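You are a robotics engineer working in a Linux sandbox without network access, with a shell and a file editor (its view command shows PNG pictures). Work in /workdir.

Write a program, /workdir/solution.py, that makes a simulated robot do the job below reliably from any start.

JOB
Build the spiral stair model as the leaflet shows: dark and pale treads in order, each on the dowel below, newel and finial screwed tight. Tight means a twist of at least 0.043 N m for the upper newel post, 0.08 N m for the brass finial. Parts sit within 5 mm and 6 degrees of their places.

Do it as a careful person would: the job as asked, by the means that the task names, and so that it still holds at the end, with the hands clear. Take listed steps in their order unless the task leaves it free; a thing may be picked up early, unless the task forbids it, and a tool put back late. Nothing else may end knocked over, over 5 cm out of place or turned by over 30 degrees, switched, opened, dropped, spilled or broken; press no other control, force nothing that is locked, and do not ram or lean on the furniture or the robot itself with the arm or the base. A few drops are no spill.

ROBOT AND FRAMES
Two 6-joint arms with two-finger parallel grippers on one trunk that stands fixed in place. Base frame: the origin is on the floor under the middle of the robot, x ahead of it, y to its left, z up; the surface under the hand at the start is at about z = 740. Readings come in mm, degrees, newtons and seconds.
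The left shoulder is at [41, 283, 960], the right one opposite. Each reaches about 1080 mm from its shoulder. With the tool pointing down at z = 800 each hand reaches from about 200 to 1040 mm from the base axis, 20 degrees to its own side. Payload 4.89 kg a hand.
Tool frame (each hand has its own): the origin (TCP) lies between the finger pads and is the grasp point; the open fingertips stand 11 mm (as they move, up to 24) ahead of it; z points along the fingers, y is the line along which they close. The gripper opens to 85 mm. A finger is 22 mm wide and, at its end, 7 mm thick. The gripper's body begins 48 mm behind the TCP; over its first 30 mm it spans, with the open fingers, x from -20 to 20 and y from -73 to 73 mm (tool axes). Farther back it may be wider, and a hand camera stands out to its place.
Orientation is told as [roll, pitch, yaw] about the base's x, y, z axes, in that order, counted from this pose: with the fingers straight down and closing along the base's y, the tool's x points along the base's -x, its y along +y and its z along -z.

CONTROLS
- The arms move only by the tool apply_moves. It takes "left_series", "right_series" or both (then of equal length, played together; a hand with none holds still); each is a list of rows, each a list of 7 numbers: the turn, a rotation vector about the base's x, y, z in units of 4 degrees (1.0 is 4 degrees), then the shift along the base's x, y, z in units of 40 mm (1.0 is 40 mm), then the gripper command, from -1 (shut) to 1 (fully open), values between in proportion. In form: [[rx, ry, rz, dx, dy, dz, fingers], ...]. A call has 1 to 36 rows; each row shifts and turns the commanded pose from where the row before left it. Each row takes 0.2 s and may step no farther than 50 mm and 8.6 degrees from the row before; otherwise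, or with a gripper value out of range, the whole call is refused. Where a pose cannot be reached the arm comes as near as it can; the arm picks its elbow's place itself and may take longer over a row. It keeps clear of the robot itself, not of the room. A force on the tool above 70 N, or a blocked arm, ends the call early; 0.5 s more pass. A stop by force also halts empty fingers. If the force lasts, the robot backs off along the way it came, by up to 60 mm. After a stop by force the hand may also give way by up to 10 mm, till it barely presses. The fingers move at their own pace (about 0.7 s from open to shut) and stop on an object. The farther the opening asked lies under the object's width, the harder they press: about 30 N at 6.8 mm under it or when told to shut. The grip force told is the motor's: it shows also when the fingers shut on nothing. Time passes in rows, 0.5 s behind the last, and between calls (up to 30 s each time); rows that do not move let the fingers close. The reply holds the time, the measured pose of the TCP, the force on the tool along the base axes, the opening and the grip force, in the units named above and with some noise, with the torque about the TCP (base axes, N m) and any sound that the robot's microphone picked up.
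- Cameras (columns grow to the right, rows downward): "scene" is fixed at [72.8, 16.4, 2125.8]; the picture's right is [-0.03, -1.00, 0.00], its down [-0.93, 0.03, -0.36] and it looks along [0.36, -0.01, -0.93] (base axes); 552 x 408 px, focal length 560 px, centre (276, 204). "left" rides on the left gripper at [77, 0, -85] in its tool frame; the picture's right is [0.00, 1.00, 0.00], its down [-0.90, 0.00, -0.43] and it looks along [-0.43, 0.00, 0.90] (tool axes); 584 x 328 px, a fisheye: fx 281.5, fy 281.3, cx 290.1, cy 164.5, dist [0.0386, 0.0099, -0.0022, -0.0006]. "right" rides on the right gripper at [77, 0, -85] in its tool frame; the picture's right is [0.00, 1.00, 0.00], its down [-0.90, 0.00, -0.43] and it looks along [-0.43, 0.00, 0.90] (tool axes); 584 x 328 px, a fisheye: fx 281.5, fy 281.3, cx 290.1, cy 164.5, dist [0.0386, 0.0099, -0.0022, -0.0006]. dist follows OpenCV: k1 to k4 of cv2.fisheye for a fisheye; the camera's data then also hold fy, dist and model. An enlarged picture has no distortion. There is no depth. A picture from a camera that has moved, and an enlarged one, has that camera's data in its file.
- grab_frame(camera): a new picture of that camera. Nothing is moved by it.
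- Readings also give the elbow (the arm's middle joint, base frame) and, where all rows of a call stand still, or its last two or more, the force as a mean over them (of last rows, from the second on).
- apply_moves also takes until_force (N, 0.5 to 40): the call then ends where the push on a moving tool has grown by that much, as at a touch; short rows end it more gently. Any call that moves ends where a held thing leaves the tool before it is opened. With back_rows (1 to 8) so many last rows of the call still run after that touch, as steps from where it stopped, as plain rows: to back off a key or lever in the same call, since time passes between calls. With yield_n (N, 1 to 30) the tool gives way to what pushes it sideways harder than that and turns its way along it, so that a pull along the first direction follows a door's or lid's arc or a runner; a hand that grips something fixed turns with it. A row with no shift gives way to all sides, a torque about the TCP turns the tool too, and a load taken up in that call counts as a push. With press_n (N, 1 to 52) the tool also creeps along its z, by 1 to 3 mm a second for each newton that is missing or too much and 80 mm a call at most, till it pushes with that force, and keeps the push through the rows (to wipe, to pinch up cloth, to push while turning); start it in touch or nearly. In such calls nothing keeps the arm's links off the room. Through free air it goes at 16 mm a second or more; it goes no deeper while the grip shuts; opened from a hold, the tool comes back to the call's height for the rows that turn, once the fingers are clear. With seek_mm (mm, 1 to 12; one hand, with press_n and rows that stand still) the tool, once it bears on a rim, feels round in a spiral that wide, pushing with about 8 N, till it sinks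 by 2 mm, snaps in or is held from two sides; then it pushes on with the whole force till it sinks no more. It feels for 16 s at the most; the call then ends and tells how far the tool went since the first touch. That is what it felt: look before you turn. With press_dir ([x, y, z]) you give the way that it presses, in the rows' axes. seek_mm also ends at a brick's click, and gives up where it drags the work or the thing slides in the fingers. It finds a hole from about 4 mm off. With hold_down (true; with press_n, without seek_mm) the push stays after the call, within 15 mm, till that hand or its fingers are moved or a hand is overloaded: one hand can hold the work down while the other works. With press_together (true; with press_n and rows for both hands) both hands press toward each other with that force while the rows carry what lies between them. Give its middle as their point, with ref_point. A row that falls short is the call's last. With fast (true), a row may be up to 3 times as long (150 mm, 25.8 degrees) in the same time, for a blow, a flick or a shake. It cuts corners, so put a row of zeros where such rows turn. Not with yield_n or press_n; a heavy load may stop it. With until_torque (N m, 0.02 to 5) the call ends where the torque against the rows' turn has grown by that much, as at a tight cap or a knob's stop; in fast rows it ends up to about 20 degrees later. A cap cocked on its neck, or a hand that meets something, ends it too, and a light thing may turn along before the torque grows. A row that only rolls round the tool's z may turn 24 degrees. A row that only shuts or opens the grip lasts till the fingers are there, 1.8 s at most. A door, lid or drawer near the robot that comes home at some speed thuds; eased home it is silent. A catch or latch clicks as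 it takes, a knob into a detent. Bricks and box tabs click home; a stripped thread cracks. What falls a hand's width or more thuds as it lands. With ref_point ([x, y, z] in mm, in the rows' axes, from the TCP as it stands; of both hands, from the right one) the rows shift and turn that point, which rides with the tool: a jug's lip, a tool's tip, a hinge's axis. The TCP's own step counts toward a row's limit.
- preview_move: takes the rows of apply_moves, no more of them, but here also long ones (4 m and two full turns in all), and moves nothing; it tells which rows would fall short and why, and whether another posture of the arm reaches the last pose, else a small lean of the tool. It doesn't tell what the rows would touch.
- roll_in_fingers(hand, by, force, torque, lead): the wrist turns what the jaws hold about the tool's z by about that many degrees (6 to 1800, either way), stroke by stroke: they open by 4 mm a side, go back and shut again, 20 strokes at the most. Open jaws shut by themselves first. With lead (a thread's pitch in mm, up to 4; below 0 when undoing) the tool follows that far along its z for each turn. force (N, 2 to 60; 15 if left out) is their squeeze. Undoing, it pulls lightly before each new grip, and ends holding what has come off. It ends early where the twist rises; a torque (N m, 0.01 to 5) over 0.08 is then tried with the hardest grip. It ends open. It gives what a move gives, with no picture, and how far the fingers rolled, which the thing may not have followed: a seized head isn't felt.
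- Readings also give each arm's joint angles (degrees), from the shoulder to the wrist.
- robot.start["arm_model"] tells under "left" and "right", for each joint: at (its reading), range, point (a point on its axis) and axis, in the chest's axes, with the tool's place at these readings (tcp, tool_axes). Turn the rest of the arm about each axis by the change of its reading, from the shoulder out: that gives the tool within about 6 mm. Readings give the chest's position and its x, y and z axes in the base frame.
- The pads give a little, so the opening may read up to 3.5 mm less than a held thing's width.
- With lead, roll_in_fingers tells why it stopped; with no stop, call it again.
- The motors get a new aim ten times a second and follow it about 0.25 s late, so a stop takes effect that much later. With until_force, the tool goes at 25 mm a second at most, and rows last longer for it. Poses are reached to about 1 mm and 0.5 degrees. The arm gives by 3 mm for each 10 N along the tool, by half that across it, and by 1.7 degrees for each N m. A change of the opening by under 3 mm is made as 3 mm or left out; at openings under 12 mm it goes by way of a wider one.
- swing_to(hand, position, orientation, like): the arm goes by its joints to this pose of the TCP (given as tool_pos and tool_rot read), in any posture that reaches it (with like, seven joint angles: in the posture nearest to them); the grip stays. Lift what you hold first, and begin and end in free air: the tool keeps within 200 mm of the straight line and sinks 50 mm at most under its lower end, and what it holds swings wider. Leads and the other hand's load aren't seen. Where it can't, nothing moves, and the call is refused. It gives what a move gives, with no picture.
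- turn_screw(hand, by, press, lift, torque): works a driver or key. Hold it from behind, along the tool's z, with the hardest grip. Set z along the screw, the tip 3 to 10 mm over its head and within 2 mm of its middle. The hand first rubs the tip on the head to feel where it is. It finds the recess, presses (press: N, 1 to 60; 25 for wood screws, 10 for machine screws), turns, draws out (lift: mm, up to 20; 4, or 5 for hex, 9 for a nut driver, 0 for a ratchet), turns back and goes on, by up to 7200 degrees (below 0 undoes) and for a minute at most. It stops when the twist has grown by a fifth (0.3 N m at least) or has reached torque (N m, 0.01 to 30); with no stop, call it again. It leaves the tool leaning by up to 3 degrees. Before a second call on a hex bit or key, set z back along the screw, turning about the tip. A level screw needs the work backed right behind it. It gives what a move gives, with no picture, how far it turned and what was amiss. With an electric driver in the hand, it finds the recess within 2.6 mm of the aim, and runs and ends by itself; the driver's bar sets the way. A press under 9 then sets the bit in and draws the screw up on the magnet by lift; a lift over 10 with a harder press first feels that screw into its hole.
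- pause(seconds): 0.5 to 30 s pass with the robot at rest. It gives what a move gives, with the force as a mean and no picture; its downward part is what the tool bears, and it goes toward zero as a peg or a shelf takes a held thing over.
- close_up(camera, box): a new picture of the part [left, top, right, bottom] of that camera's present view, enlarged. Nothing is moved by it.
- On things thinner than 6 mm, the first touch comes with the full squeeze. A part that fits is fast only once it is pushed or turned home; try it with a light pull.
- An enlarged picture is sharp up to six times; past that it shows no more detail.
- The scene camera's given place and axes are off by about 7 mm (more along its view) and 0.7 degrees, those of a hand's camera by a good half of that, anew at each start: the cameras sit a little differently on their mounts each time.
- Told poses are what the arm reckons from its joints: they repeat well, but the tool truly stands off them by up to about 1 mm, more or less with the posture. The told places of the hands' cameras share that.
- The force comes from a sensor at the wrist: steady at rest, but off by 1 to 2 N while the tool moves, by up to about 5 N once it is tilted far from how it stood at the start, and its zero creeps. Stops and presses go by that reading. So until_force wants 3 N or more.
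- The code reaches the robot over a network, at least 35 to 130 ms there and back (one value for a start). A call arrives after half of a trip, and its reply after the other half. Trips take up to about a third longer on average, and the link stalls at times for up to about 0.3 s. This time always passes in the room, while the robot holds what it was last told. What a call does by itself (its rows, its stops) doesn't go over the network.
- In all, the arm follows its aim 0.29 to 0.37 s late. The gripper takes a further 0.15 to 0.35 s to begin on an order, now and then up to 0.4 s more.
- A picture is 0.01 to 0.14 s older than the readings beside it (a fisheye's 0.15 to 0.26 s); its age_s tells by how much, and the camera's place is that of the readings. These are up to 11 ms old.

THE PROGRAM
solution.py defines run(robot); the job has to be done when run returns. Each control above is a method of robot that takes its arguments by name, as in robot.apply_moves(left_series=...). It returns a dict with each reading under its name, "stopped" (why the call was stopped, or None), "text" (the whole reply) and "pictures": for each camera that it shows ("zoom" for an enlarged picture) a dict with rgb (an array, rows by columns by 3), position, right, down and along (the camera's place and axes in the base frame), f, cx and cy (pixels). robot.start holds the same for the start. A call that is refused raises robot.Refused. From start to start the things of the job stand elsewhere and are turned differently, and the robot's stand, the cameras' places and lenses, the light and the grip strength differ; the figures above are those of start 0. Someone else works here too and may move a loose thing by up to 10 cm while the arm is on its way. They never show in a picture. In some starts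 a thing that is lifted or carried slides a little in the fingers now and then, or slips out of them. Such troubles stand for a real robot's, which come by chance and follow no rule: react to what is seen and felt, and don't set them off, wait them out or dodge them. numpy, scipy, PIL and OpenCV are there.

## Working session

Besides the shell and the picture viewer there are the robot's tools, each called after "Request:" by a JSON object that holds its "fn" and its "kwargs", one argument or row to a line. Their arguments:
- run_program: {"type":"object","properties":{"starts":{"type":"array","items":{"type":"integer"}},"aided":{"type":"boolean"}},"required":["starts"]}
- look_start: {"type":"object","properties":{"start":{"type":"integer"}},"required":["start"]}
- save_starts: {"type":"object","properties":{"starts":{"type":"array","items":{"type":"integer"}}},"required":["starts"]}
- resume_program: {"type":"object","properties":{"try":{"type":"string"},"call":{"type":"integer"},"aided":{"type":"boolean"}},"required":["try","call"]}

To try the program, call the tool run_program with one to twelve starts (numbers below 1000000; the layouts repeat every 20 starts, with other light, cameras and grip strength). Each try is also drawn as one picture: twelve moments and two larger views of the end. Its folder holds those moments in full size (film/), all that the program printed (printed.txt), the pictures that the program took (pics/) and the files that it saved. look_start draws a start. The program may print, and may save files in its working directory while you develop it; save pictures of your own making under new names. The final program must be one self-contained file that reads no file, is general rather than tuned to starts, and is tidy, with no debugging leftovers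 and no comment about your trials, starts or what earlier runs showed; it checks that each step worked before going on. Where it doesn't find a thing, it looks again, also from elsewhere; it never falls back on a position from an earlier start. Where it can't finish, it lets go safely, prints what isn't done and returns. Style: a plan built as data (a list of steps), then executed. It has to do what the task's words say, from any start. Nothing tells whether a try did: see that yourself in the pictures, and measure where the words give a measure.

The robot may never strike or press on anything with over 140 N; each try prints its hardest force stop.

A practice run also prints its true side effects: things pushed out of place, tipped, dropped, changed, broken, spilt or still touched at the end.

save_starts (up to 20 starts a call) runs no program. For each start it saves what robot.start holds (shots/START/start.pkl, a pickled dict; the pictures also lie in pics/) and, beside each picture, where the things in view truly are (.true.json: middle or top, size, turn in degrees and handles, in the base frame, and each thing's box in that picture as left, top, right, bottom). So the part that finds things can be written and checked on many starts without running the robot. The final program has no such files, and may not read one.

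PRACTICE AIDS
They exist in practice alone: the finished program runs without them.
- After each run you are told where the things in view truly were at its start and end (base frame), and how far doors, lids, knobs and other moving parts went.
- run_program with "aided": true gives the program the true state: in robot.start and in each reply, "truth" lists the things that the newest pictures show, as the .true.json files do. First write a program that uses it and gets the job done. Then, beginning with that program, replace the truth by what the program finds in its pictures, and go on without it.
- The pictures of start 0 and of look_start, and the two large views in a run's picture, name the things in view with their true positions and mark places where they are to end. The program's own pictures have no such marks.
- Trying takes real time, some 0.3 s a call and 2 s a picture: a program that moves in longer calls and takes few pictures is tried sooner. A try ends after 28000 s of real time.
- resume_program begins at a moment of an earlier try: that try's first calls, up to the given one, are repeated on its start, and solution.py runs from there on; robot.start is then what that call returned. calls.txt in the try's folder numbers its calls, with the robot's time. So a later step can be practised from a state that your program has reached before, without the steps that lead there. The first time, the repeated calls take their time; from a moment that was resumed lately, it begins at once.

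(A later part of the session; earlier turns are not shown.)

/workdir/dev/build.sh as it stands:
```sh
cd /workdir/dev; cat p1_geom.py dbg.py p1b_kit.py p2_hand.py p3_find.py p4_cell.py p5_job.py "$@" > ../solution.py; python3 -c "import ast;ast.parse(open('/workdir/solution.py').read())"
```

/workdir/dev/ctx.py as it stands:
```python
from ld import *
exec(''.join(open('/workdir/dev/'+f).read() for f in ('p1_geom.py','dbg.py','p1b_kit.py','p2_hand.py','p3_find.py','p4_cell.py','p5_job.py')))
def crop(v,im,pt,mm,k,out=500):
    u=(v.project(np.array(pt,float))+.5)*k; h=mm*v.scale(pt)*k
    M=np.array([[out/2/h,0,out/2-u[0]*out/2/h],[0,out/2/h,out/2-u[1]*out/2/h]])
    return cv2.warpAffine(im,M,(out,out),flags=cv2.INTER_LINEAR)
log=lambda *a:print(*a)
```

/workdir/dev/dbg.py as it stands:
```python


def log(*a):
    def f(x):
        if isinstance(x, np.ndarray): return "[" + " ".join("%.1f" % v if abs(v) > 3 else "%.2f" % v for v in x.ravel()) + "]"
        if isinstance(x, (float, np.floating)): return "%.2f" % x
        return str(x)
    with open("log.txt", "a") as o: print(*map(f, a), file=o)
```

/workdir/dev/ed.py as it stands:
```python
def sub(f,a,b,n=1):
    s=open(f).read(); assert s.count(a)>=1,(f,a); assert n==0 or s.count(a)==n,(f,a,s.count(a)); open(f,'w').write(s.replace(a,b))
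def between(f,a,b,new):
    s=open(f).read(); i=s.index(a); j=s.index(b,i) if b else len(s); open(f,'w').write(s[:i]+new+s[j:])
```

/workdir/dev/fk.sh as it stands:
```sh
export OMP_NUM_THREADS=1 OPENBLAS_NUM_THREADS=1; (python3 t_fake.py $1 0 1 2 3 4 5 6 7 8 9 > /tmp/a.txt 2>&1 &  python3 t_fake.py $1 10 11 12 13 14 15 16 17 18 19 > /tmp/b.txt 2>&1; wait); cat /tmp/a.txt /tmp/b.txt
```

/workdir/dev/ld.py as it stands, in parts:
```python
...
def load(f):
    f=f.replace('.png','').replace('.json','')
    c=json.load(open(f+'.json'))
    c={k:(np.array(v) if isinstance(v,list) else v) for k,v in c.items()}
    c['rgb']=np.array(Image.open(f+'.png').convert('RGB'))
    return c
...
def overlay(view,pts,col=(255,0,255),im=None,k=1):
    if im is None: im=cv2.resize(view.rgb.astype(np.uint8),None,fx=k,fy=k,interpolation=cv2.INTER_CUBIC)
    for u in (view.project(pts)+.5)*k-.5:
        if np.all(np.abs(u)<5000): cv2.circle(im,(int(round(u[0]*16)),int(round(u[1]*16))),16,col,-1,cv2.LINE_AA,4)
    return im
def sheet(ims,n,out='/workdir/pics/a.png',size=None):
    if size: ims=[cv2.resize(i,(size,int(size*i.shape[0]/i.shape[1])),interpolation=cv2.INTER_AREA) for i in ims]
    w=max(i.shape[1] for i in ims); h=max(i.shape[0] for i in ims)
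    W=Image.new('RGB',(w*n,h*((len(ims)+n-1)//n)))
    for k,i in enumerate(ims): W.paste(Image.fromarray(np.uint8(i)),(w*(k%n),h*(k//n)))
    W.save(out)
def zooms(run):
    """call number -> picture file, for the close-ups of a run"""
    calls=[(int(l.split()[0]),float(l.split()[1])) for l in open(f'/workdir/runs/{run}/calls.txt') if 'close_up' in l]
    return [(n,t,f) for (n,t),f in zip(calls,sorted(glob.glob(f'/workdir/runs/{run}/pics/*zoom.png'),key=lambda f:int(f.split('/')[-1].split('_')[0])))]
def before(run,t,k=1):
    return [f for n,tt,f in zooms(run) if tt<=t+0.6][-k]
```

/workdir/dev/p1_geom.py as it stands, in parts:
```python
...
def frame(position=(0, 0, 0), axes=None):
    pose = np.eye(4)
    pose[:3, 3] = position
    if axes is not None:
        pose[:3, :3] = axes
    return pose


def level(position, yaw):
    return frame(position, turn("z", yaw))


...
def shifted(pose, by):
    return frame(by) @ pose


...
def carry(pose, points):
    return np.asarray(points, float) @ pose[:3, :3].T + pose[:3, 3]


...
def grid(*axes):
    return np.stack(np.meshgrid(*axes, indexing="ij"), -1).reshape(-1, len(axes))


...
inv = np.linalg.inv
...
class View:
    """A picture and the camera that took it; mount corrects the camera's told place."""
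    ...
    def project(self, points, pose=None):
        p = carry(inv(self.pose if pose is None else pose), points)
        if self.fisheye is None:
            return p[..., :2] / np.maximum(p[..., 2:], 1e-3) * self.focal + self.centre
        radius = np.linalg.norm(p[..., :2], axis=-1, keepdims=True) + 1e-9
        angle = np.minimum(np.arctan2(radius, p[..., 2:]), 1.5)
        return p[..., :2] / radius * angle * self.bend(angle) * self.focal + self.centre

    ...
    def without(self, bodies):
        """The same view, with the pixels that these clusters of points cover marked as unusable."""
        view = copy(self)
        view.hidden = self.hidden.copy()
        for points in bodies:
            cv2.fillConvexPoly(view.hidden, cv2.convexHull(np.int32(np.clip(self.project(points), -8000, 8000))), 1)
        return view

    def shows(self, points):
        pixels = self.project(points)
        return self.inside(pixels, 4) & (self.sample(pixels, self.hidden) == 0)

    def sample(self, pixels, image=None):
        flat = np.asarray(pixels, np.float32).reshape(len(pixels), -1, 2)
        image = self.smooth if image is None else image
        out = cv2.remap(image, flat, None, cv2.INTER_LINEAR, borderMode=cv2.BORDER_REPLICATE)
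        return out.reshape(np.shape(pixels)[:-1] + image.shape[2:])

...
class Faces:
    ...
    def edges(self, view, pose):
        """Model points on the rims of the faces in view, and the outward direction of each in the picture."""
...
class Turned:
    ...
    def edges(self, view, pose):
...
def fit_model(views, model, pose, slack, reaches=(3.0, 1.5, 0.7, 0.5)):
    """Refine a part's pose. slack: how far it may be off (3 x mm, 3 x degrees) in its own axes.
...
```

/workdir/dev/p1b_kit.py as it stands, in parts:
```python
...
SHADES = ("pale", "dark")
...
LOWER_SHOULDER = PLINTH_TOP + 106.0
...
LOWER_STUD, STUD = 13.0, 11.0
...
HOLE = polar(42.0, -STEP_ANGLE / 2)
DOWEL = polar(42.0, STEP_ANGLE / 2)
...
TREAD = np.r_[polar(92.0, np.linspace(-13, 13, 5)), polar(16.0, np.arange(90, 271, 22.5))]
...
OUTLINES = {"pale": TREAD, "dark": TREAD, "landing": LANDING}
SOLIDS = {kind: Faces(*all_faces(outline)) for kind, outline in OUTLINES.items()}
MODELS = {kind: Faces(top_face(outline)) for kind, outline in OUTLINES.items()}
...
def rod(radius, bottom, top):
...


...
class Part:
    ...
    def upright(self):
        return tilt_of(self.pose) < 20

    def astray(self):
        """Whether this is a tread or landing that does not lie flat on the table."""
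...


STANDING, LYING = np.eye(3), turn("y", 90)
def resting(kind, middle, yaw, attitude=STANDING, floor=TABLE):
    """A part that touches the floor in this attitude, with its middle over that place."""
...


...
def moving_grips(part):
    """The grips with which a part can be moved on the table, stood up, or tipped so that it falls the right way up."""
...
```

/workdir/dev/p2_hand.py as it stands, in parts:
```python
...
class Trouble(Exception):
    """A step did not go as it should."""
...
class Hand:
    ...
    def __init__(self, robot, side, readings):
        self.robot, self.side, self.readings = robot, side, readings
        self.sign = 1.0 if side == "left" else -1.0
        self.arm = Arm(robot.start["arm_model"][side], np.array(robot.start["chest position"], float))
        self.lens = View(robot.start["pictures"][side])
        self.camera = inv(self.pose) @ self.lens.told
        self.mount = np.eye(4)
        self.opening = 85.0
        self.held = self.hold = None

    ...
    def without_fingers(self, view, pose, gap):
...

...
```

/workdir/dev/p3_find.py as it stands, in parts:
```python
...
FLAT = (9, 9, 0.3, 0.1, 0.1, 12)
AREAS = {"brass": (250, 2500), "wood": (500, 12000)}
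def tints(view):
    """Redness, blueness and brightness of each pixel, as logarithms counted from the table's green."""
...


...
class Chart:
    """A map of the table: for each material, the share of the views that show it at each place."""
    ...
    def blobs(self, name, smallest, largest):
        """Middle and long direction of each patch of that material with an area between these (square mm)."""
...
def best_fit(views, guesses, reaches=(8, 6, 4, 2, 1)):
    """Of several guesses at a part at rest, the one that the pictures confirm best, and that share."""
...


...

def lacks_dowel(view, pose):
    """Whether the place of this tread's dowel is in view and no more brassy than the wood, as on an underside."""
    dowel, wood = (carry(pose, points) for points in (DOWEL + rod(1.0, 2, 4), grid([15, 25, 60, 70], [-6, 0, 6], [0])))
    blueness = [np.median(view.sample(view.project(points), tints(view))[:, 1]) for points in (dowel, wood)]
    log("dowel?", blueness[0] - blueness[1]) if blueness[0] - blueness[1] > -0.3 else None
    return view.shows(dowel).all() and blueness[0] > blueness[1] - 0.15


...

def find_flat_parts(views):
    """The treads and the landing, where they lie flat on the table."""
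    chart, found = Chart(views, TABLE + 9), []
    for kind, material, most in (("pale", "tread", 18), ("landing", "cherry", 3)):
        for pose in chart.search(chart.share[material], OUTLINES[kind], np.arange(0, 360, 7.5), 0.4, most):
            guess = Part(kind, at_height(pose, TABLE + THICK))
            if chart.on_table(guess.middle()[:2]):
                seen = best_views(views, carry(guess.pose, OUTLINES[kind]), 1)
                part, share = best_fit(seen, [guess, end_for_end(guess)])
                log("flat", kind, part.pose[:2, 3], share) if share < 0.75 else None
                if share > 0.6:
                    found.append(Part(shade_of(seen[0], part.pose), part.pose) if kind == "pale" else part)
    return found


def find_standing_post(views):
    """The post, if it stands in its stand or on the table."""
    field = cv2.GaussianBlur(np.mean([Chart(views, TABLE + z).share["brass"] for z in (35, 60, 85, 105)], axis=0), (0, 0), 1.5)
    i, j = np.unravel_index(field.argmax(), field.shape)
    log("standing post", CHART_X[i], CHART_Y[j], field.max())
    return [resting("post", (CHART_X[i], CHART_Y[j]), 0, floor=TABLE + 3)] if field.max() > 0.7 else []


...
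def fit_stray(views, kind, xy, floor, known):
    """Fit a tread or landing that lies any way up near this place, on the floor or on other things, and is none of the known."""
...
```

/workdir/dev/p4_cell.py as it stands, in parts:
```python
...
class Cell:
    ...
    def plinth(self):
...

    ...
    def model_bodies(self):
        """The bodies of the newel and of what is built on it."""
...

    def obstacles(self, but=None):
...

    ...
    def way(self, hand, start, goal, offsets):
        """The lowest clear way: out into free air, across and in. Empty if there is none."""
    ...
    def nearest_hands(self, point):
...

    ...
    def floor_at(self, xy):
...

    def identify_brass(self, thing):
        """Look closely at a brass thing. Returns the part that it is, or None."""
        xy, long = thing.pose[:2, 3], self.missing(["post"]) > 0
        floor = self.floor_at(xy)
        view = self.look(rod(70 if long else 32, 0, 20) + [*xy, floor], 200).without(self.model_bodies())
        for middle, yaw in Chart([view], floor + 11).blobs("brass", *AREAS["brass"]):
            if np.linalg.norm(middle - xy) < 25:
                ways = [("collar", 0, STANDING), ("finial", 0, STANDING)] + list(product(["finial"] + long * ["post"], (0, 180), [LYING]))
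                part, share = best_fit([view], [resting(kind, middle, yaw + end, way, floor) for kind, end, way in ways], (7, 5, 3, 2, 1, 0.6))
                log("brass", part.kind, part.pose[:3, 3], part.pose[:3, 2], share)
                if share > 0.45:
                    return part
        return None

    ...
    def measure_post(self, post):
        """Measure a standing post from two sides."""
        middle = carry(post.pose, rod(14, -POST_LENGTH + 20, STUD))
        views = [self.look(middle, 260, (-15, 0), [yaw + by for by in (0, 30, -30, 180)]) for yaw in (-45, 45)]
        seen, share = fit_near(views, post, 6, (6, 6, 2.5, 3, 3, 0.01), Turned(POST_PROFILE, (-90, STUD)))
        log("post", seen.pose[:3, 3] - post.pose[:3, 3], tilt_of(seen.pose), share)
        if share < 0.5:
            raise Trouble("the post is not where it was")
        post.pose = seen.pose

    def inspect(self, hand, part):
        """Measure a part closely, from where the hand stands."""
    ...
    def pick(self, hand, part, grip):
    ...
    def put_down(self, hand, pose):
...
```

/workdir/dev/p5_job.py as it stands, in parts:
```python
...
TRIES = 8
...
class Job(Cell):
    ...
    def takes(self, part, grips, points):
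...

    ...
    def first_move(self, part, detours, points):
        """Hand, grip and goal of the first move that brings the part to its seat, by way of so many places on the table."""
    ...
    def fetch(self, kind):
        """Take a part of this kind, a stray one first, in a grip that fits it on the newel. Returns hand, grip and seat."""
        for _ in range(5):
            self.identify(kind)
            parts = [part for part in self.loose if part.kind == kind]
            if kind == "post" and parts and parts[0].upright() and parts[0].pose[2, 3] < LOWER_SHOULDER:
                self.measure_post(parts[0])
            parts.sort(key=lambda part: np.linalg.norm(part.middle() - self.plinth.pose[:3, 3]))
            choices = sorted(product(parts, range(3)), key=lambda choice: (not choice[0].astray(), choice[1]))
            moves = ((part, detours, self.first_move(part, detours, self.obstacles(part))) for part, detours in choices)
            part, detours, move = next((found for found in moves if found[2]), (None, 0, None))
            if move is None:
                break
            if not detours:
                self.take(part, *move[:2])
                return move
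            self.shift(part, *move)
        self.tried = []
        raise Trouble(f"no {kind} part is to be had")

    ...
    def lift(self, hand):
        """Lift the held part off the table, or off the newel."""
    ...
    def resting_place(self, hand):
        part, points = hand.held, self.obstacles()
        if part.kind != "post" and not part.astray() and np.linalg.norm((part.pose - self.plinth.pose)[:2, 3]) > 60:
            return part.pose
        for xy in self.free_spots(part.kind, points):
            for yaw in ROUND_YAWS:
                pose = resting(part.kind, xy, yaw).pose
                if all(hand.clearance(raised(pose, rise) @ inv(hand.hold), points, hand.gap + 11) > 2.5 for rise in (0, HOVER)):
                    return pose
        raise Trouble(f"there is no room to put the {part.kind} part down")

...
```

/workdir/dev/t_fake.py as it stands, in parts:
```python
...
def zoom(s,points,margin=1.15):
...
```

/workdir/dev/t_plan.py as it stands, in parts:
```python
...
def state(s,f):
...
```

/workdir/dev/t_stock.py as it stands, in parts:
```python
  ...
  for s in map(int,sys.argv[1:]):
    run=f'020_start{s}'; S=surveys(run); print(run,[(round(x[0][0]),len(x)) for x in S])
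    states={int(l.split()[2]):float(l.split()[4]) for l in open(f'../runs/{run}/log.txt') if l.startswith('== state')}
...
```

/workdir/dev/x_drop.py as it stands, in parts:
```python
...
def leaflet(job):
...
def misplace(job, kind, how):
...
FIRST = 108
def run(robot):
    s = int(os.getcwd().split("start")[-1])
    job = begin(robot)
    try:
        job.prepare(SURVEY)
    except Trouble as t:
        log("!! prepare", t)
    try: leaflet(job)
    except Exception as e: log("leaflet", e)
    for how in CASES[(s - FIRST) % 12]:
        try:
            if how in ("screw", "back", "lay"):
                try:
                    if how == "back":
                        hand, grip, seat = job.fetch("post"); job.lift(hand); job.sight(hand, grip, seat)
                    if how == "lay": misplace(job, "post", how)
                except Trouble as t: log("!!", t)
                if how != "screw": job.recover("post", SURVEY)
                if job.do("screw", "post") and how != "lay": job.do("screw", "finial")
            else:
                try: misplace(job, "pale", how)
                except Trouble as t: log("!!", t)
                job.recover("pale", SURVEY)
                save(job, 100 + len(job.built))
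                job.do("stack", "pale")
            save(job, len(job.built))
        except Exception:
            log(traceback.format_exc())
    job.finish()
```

```bash
cd /workdir/dev; cat > e2.py <<'E'
from ed import *
f='p5_job.py'
sub(f,'if part.kind != "post" and not part.astray() and np.linalg.norm((part.pose - self.plinth.pose)[:2, 3]) > 60:','if not (part.kind == "post" and part.upright()) and np.linalg.norm((part.pose - self.plinth.pose)[:2, 3]) > 60:')
sub(f,'''parts[0].pose[2, 3] < LOWER_SHOULDER:
                self.measure_post(parts[0])
''','''parts[0].pose[2, 3] < LOWER_SHOULDER and not self.measure_post(parts[0]):
                self.loose.remove(parts[0])
                continue
''')
f='p4_cell.py'
sub(f,'''        if share < 0.5:
            raise Trouble("the post is not where it was")
        post.pose = seen.pose
''','''        post.pose = seen.pose
        return share > 0.5
''')
sub(f,'"""Measure a standing post from two sides."""','"""Measure a standing post from two sides. False if it is not there."""')
sub('p3_find.py','if field.max() > 0.7 else','if field.max() > 0.65 else')
E
python3 e2.py; cat > t4.py <<'E'
from t_plan import *
import ctx; G=ctx.__dict__; G['log']=lambda *a:None
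for s,t in ((112,213.1),(113,212.8),(124,226.4),(112,262.9),(113,261.9),(124,279.3)):
    job=state(s,f'021_start{s}/state0.pkl')
    p=[p for p in job.loose if p.kind=='post'][0]
    f=before(f'021_start{s}',t); h=job.nearest_hands(p.middle())[0]
    v=View(load(f),h.mount)
    for middle,yaw in Chart([v],751).blobs('brass',*AREAS['brass']):
        print(s,[ (round(best_fit([v],[resting('post',middle,yaw+e,LYING)],(7,5,3,2,1,.6))[1],2),e) for e in (0,180)])
        q,_=best_fit([v],[resting('post',middle,yaw+e,LYING) for e in (0,180)],(7,5,3,2,1,.6))
    job.loose[job.loose.index(p)]=q
    m=job.first_move(q,1,job.obstacles(q)); print('  ',q.pose[:3,3].round(1),q.pose[:3,2].round(2),m and m[1].name)
for s in range(100,110):
    if not glob.glob(f'../runs/020_start{s}/state1.pkl'): continue
    job=state(s,f'020_start{s}/state1.pkl'); out=[]
    for n,t,f in zooms(f'020_start{s}'):
        c=json.load(open(f[:-4]+'.json'))
        if c['position'][2]>1000 or t<150: continue
        v=View(load(f))
        for p in job.loose:
            if p.kind in SHADES and np.linalg.norm(v.project(p.middle())-v.size/2)<v.size[0]*.15 and np.linalg.norm(v.pose[:3,3]-p.middle())<230:
                fits=[]
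                for h in job.hands:
                    w=View(load(f),h.mount); fits.append((w,*fit_model([w],MODELS['pale'],p.pose,FLAT,(5,3,1.5,.7))))
                w,pose,share=max(fits,key=lambda x:x[2])
                if share>.8:
                    b=[np.median(w.sample(w.project(carry(pose,q)),tints(w))[:,1]) for q in (DOWEL+rod(1,2,4),HOLE+rod(1,2,4),grid([15,25,60,70],[-6,0,6],[0]))]
                    out.append('%s%.2f/%.2f'%(p.kind[0],b[0]-b[2],b[1]-b[2]))
    print(s,*out)
E
time python3 t4.py
```

```text
112 [(0.52, 0), (0.72, 180)]
   [550.  193.4 745.9] [0.96 0.3  0.  ] (-61, 180, -30)
113 [(0.6, 0), (0.7, 180)]
   [ 542.1 -184.6  745.9] [0.94 0.33 0.  ] (-61, 180, -30)
124 [(0.55, 0), (0.76, 180)]
   [481.  224.2 745.9] [ 0.91 -0.41  0.  ] (-61, 180, -30)
112 [(0.61, 0), (0.7, 180)]
   [550.3 193.2 745.9] [0.96 0.3  0.  ] (-61, 180, -30)
113 [(0.63, 0), (0.64, 180)]
   [ 538.9 -184.8  746. ] [0.94 0.34 0.  ] (-61, 180, -30)
124 [(0.57, 0), (0.76, 180)]
   [481.1 224.  745.9] [ 0.91 -0.41  0.  ] (-61, 180, -30)
100
102 p-0.92/-0.15
103 p-0.68/-0.20 p-0.85/-0.03 p-0.72/-0.40 p-0.96/-0.23
104 d-0.85/-0.09
105 p-0.79/-0.05
106 p-0.67/-0.23 p-0.84/-0.09
107 p-0.60/-0.12 p-0.91/-0.04 d-1.09/-0.17 p-0.98/-0.33 p-0.92/-0.22 p-0.95/-0.11 p-0.94/-0.27
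108 p-0.92/-0.15
109 p-0.74/-0.17
real	0m7.628s
user	0m7.432s
sys	0m0.271s
```

```bash
cd /workdir/dev; cat > t_stray.py <<'E'
from t_plan import *
import ctx; G=ctx.__dict__; G['log']=lambda *a:None
ims=[]
for s,st,t,xy in ((115,101,423.8,(498,365)),(114,101,420.6,(801,5.8)),(116,101,394,(695.8,-139.3)),(117,101,389.2,(454.3,-355.8)),(118,101,587.9,(671.7,21.2))):
    run=f'021_start{s}'; job=state(s,f'{run}/state{st}.pkl'); views=[]
    for k in (4,3,2,1):
        c=load(before(run,t,k)); views.append(c)
    known=[p for p in job.loose if p.kind in OUTLINES]; xy=np.array(xy)
    best=None
    h=job.nearest_hands([*xy,0])[0]
    vs=[h.without_fingers(View(c,h.mount),View(c).told@inv(h.camera),85).without(job.model_bodies()) for c in views]
    t0=time.time(); part,share=fit_stray(vs,'pale',xy,job.floor_at(xy),known)
    print(s,share,part.pose[:3,3].round(1),part.pose[2,:3].round(2),time.time()-t0)
    job.loose=[p for p in job.loose if p.kind!='wood']+[part]
    for d in (0,1):
        m=job.first_move(part,d,job.obstacles(part)); print('   ',d,m and m[1].name)
    for v in vs[:2]: ims.append(overlay(v,carry(part.pose,SOLIDS['pale'].edges(v,part.pose)[0])))
sheet(ims,5,size=480)
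E
time python3 t_stray.py
```

```text
115 0.7447795823665894 [446.3 350.  777.1] [-0.21 -0.14  0.97] 14.244051456451416
    0 (-9, 0, 32)
    1 (40, 0, 0)
114 0.9654471544715447 [762.3  -5.7 784.1] [-0.3   0.12  0.95] 12.274705171585083
    0 (0, 180, 30)
    1 (40, 180, 15)
116 0.8479381443298969 [ 650.  -154.6  779.5] [0. 0. 1.] 12.078266382217407
    0 None
    1 (40, 0, 0)
117 0.9550827423167849 [ 439.8 -393.7  756. ] [0.06 1.   0.  ] 6.949669122695923
    0 None
    1 (62, 0, 0)
118 0.2202797202797203 [631.9  17.2 769.5] [0.04 0.3  0.95] 4.237940311431885
    0 None
    1 (np.float64(41.08219923081984), 90, 0.0)
real	0m52.848s
user	0m51.353s
sys	0m1.691s
```

View /workdir/pics/a.png

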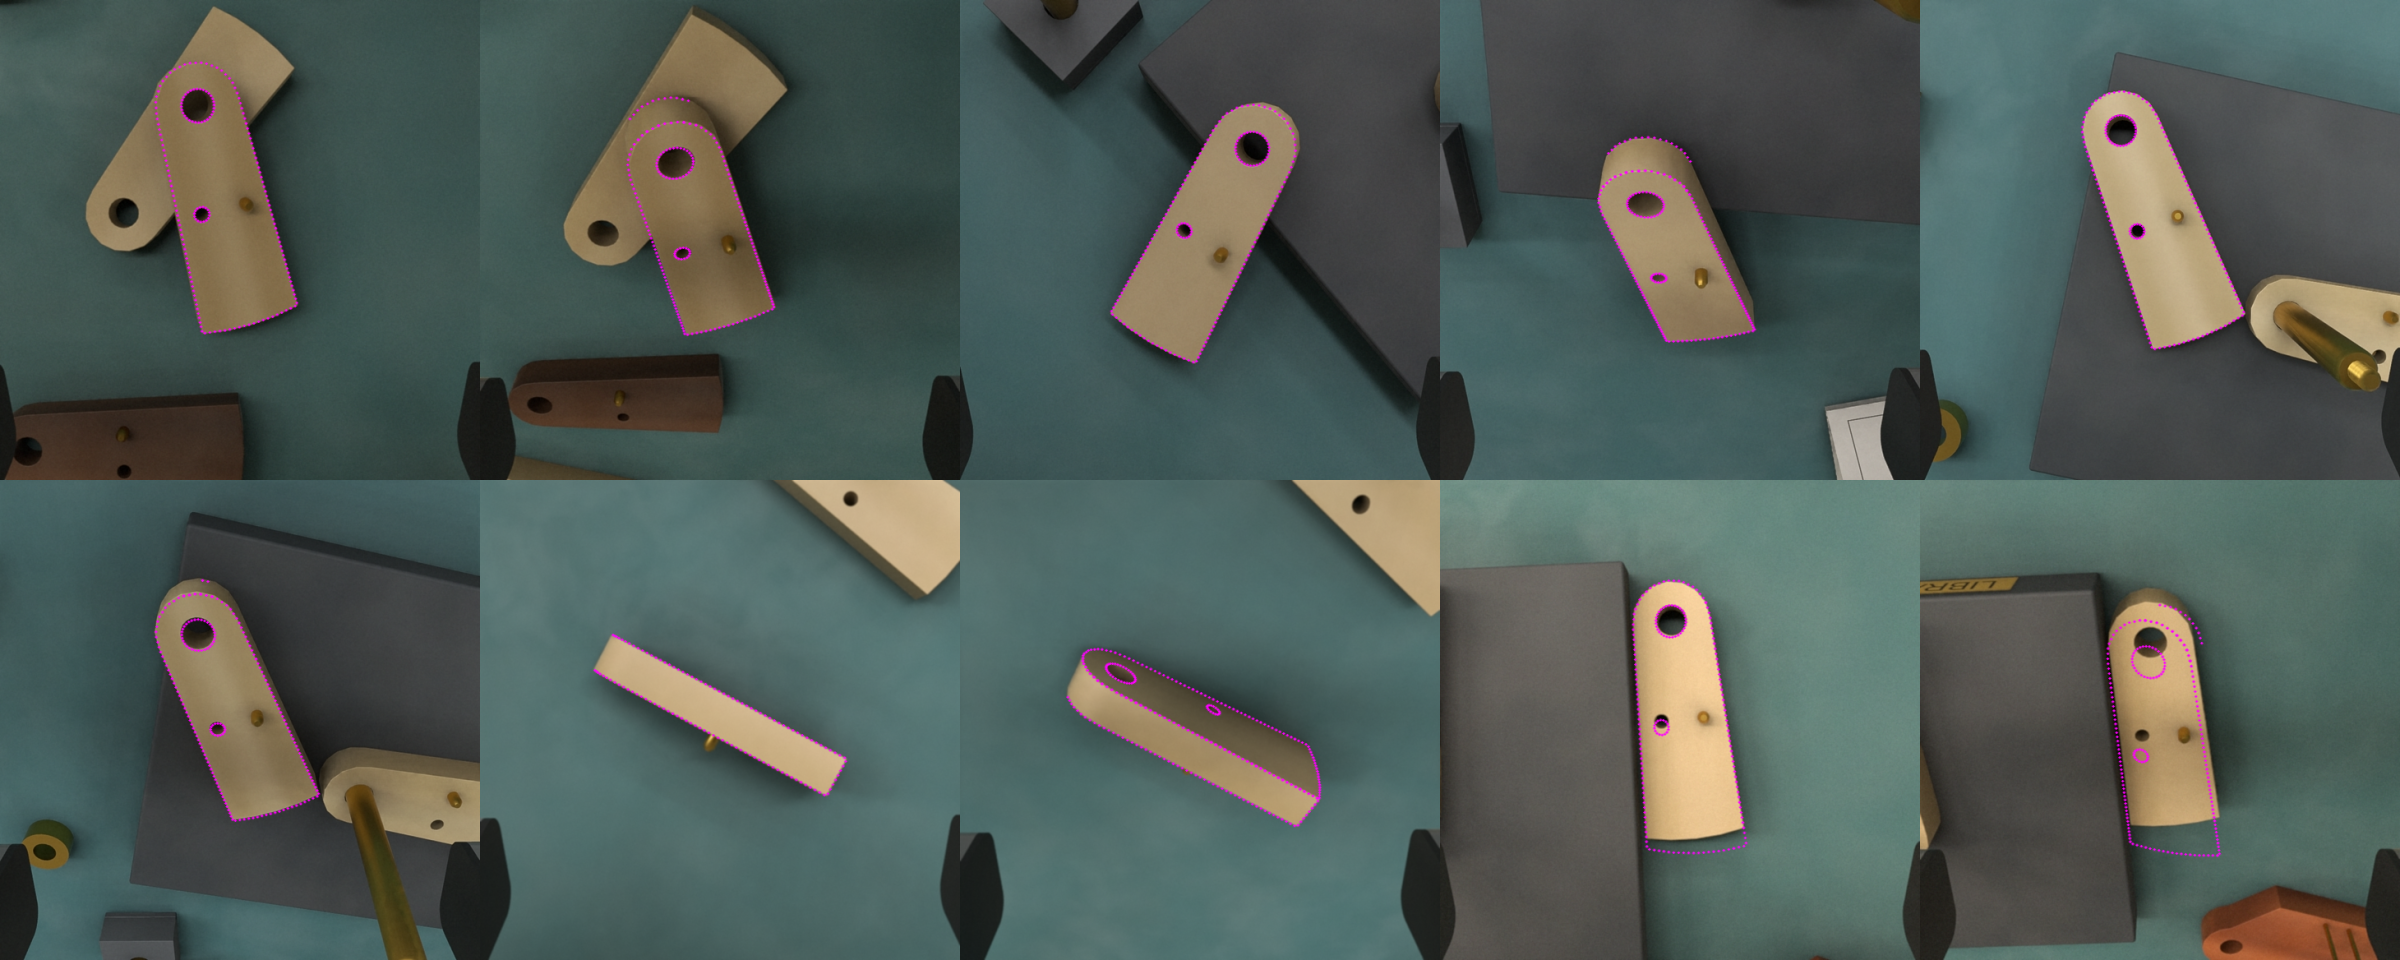

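```bash
cd /workdir/dev; cat > t4.py <<'E'
from t_plan import *
ims=[]
for run,lo,hi,xy in (('021_start115',152,196,(400,220)),('021_start114',175,233,(565,-440)),('021_start116',193,240,(455,220)),('021_start119',288,338,(510,165))):
    c=[]
    for n,t,f in zooms(run):
        if lo<t<hi:
            v=View(load(f)); d=np.linalg.norm(v.project(np.r_[xy,750.])-v.size/2); c.append((d,v))
    c.sort(key=lambda x:x[0])
    for d,v in c[:2]: ims.append(crop(v,np.uint8(v.rgb),np.r_[xy,750.],120,1,500))
sheet(ims,4)
E
python3 t4.py
```

```text
(no output)
```

View /workdir/pics/a.png

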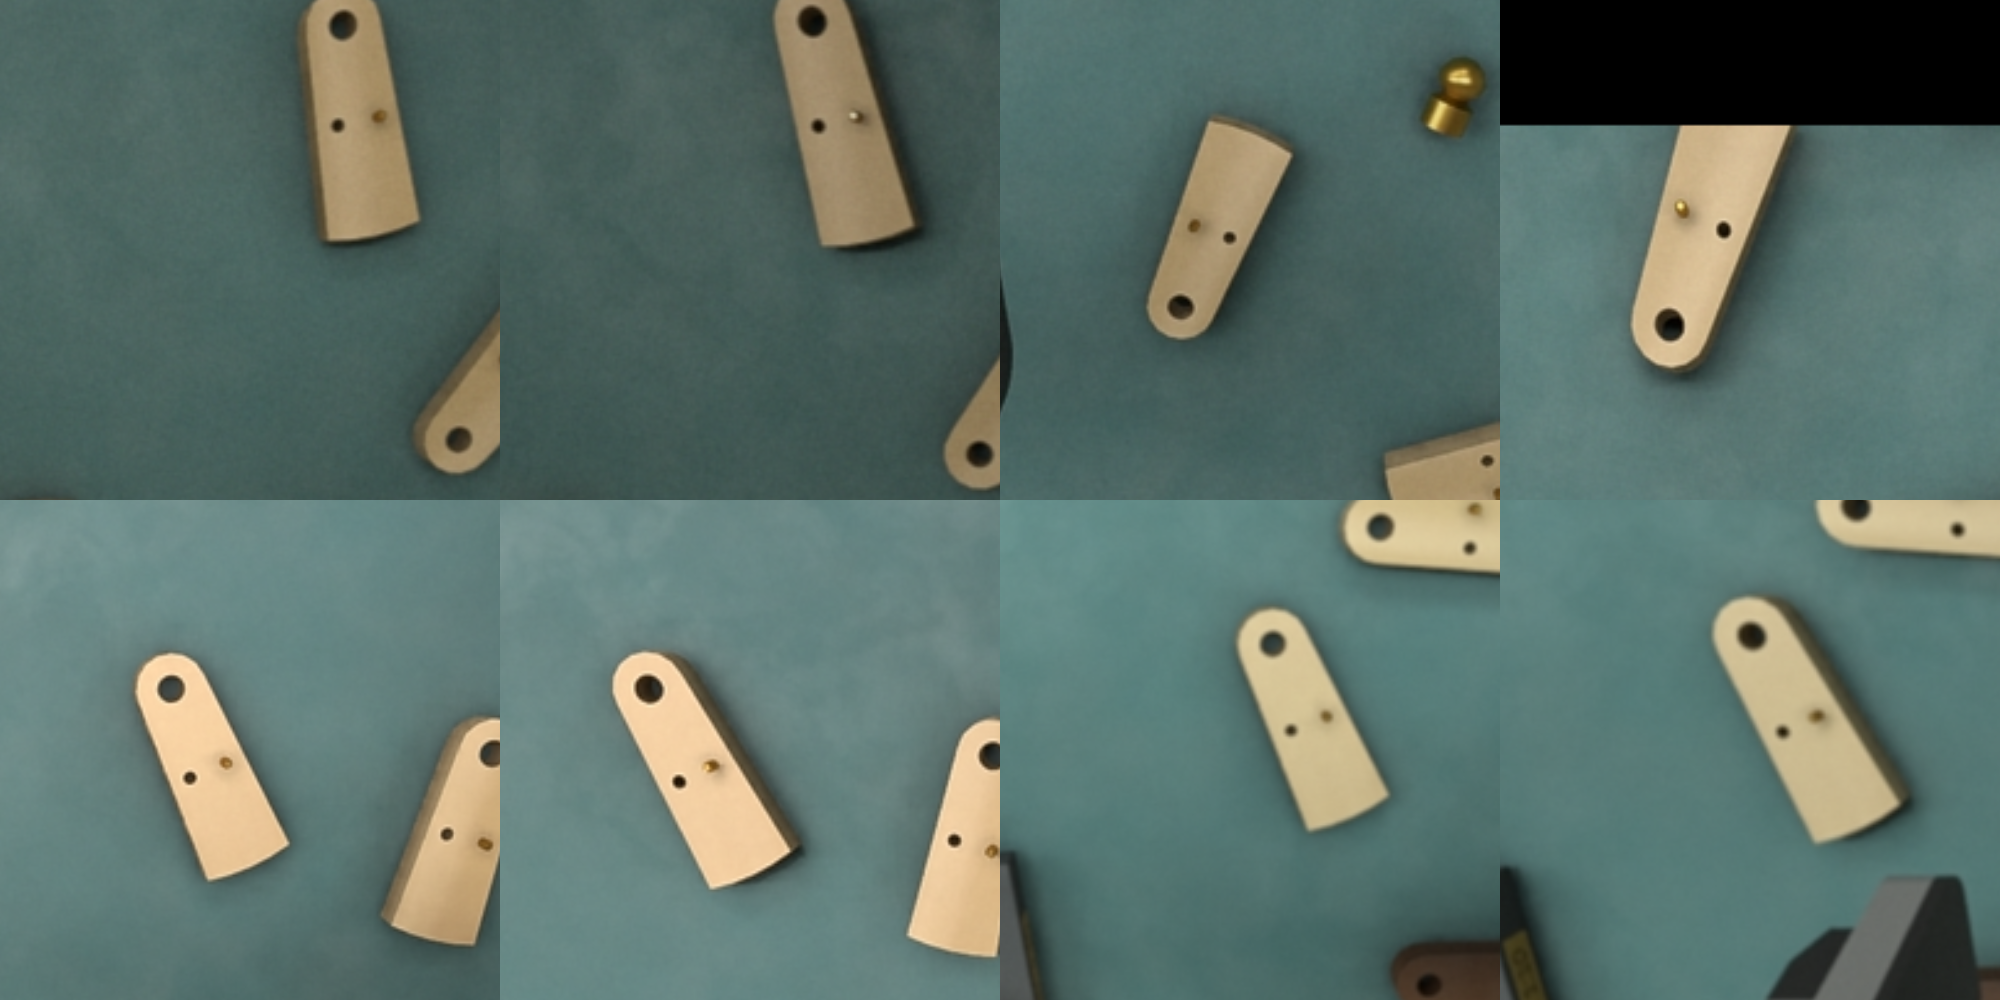

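```bash
cd /workdir/dev; cat > e3.py <<'E'
from ed import *
f='p3_find.py'
between(f,'def lacks_dowel','def find_flat_parts','''def blueness(view, pose, points):
    return float(np.median(view.sample(view.project(carry(pose, points)), tints(view))[:, 1]))


def lacks_dowel(view, pose):
    """Whether the place of this tread's dowel is in view and shows no brass, as on an underside."""
    dowel, wood = DOWEL + rod(1.0, 2, 4), grid([15, 25, 60, 70], [-6, 0, 6], [0])
    contrast = blueness(view, pose, wood) - blueness(view, pose, dowel)
    log("dowel?", contrast) if contrast < 0.6 else None
    return view.shows(carry(pose, dowel)).all() and contrast < 0.42


def end_for_end(part):
    about = frame(part.middle())
    return Part(part.kind, about @ level((0, 0, 0), 180) @ inv(about) @ part.pose)


def fit_brass(view, middle, yaw, floor, long):
    """Fit the collar, the finial or, if it may be so long, the lying post to a patch of brass."""
    ways = [("collar", 0, STANDING), ("finial", 0, STANDING)] + list(product(["finial"] + long * ["post"], (0, 180), [LYING]))
    reaches = (7, 5, 3, 2, 1, 0.6)
    part, share = best_fit([view], [resting(kind, middle, yaw + end, way, floor) for kind, end, way in ways], reaches)
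    if part.kind != "post":
        return part, share
    beside_stud = grid([0], [-4.5, 4.5], np.linspace(4, STUD - 2, 5))
    return best_fit([view], [max((part, end_for_end(part)), key=lambda way: blueness(view, way.pose, beside_stud))], reaches)


''')
f='p4_cell.py'
between(f,'''                ways = [("collar"''','''                log("brass"''','''                part, share = fit_brass(view, middle, yaw, floor, long)
''')
f='x_drop.py'
between(f,'CASES =','def run','''CASES = {0: ["screw"], 1: ["screw"], 2: ["screw"], 3: ["screw"], 4: ["lay"], 5: ["lay"], 6: ["lay"], 7: ["back"], 8: ["dowel", "edge"], 9: ["onto", "dowel"], 10: ["edge", "dowel"], 11: ["onto", "plinth"]}
FIRST = 126
def dowel(job):
    parts = sorted([p for p in job.loose if p.kind == "pale"], key=lambda p: np.linalg.norm(p.middle()[:2] - [520, 0]))
    for part, grips in zip(parts, (slice(-4, -2), slice(-2, None))):
        pts = job.obstacles(part)
        for hand, grip in job.takes(part, moving_grips(part)[grips], pts):
            job.pick(hand, part, grip); job.lift(hand); hand.zoom(carry(hand.pose @ hand.hold, TREAD)); job.put_down(hand, shifted(part.pose, (3, 3, 0))); break
''')
sub(f,'''    try: leaflet(job)
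    except Exception as e: log("leaflet", e)
''','''    if s % 20 in (6, 7, 8, 9): leaflet(job)
''')
sub(f,'''                try: misplace(job, "pale", how)
''','''                try: dowel(job) if how == "dowel" else misplace(job, "pale", how)
''')
sub(f,'def run(robot):','def run(robot):\n    global TRIES; TRIES = 4')
E
python3 e3.py; sed -i 's/G\[.fit_newel.\]=fn/G["fit_newel"]=lambda v,p,s:fn(v,p)/' t_fake.py; grep -n "fit_newel" t_fake.py; time sh fk.sh 3
```

```text
29:G["fit_newel"]=lambda v,p,s:fn(v,p)
0 | l32 l32 r32 l32 r32 r32 r0 r44m(-20,42) l32 r0> l32 l32 r32(-20,-42) r32 l0 r0 r60> r0 21
1 | r32 l32 l32 r32 r32 r32 r0 r48 r32 r32 r32 l32 r0> r32 l0 r0 r60> r0 19
2 | r32 l32 l32 r32 l32 l32 r0 r48 r32 r32(-20,42) l32 r15 r32(-20,-53) l0 r0 r0> l-30> r0 25
3 | r32 l30m(-20,42) l32 r32 l32 r32 r0 r48 r30m(-20,42) r32(-20,42) l32 l32 l32 l0 r0 r60> r0 20
4 | l30m(-20,-42) l32 l32 l32 l32 r32 r0 r48 r32(-20,42) r30m(-20,42) l32 r15 r0> r32(-20,-42) l12 r0 l-30> r0 20
5 | r30m(-20,42) l32 l32 r32 r32 l32(-20,53) r0 l44m(-20,53) r30m(-20,42) l30m(-20,42) r32 l32 l0.0> l32 l0 r0(-20,42) r60> r0 22
6 | r32 l32 l30m(-20,42) r32 l32 l32 r0(-20,42) l44m(-20,-42) l32(0,-60) r30m(-20,42) l32 r30m(-20,42) r15> l32 l12 r0(-20,42) l-30> r0(-20,42) 25
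7 | r32 l30m(-20,42) r30m(-20,42) r15 r15 r15 r0 r44m(-20,53) r32 l32 r32 l32 l32 l0> r0 r0 l-30> r0 20
8 | r32 l32 r32 l32 r32 l32 r0 r48 l32 l32 l32(-20,42) r32 r0> r32 l0 r0 r25> r60> r0 28
9 | r32 l32 l32 r32 l32 l32(-20,53) r0 r48 r32(-20,42) r30m(-20,42) r30m(-20,42) l32 l32 l0 l15 r60> r0 22
10 | r32 r30m(-20,42) l32 l32 r32 r32 r0 r44m(-20,53) l32 l32 r32 l32 r32 l0 r0 r-30> r0 15
11 | r32 l32 l30m(-20,42) r32 r32 r32 r0 r44m(-20,42) l32(-20,-42) l32 l32 l32 l32 l0 r0(-20,42) l-30> r0 17
12 | r32 l32 r32 r32 l32 r15 r0 r48 r30m(-20,42) r30> r32 r32 l32 l32 l0 r0 r-30> l0 20
13 | l32 l32 r32 l32 r32 r32 r0 r48 l30m(-20,42) r32 r30m(-20,42) l32 r32 l0 r0 r60> r0 17
14 | r32 r32 l32 l32 r32 l15 r0 r48 r32 l32(-20,-53) l32 r15 r32(-20,-42) l0 r0 r60> r0 15
15 | r32 l32 r32 r32 r30m(-20,42) r32 r0 r48 r32 l30m(-20,42) r32 l15 l32 l0 r0 r-30> l0 18
16 | l32 l32 r32 r15 r32 l32 r0 r48 r32 l30m(-20,42) r32 l30m(-20,42) r32 l0 r0 r60> r0 18
17 | r32 l32 l32 l32 l32 l32 r0 r44m(-20,42) r32 l32 l32 r15 r32 l0 r0 r0> r60> r0 19
18 r0> | l32 r32 l32 r32 l0 r32 r0 r44m(-20,42) r30m(-20,42) r0> l30m(-20,42) r30m(-20,42) l32 l32 l0 r15 l60> r0 23
19 | r32 l32 r32 r15 l15 l32 r0 r48 r32 r32 r32 r15> r15 l0> l15(-20,-42) l0 r0 l-30> r0 20
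real	3m43.201s
user	6m46.065s
sys	0m0.161s
```

```bash
cd /workdir/dev; sh build.sh x_run.py x_drop.py
```

```text
(no output)
```

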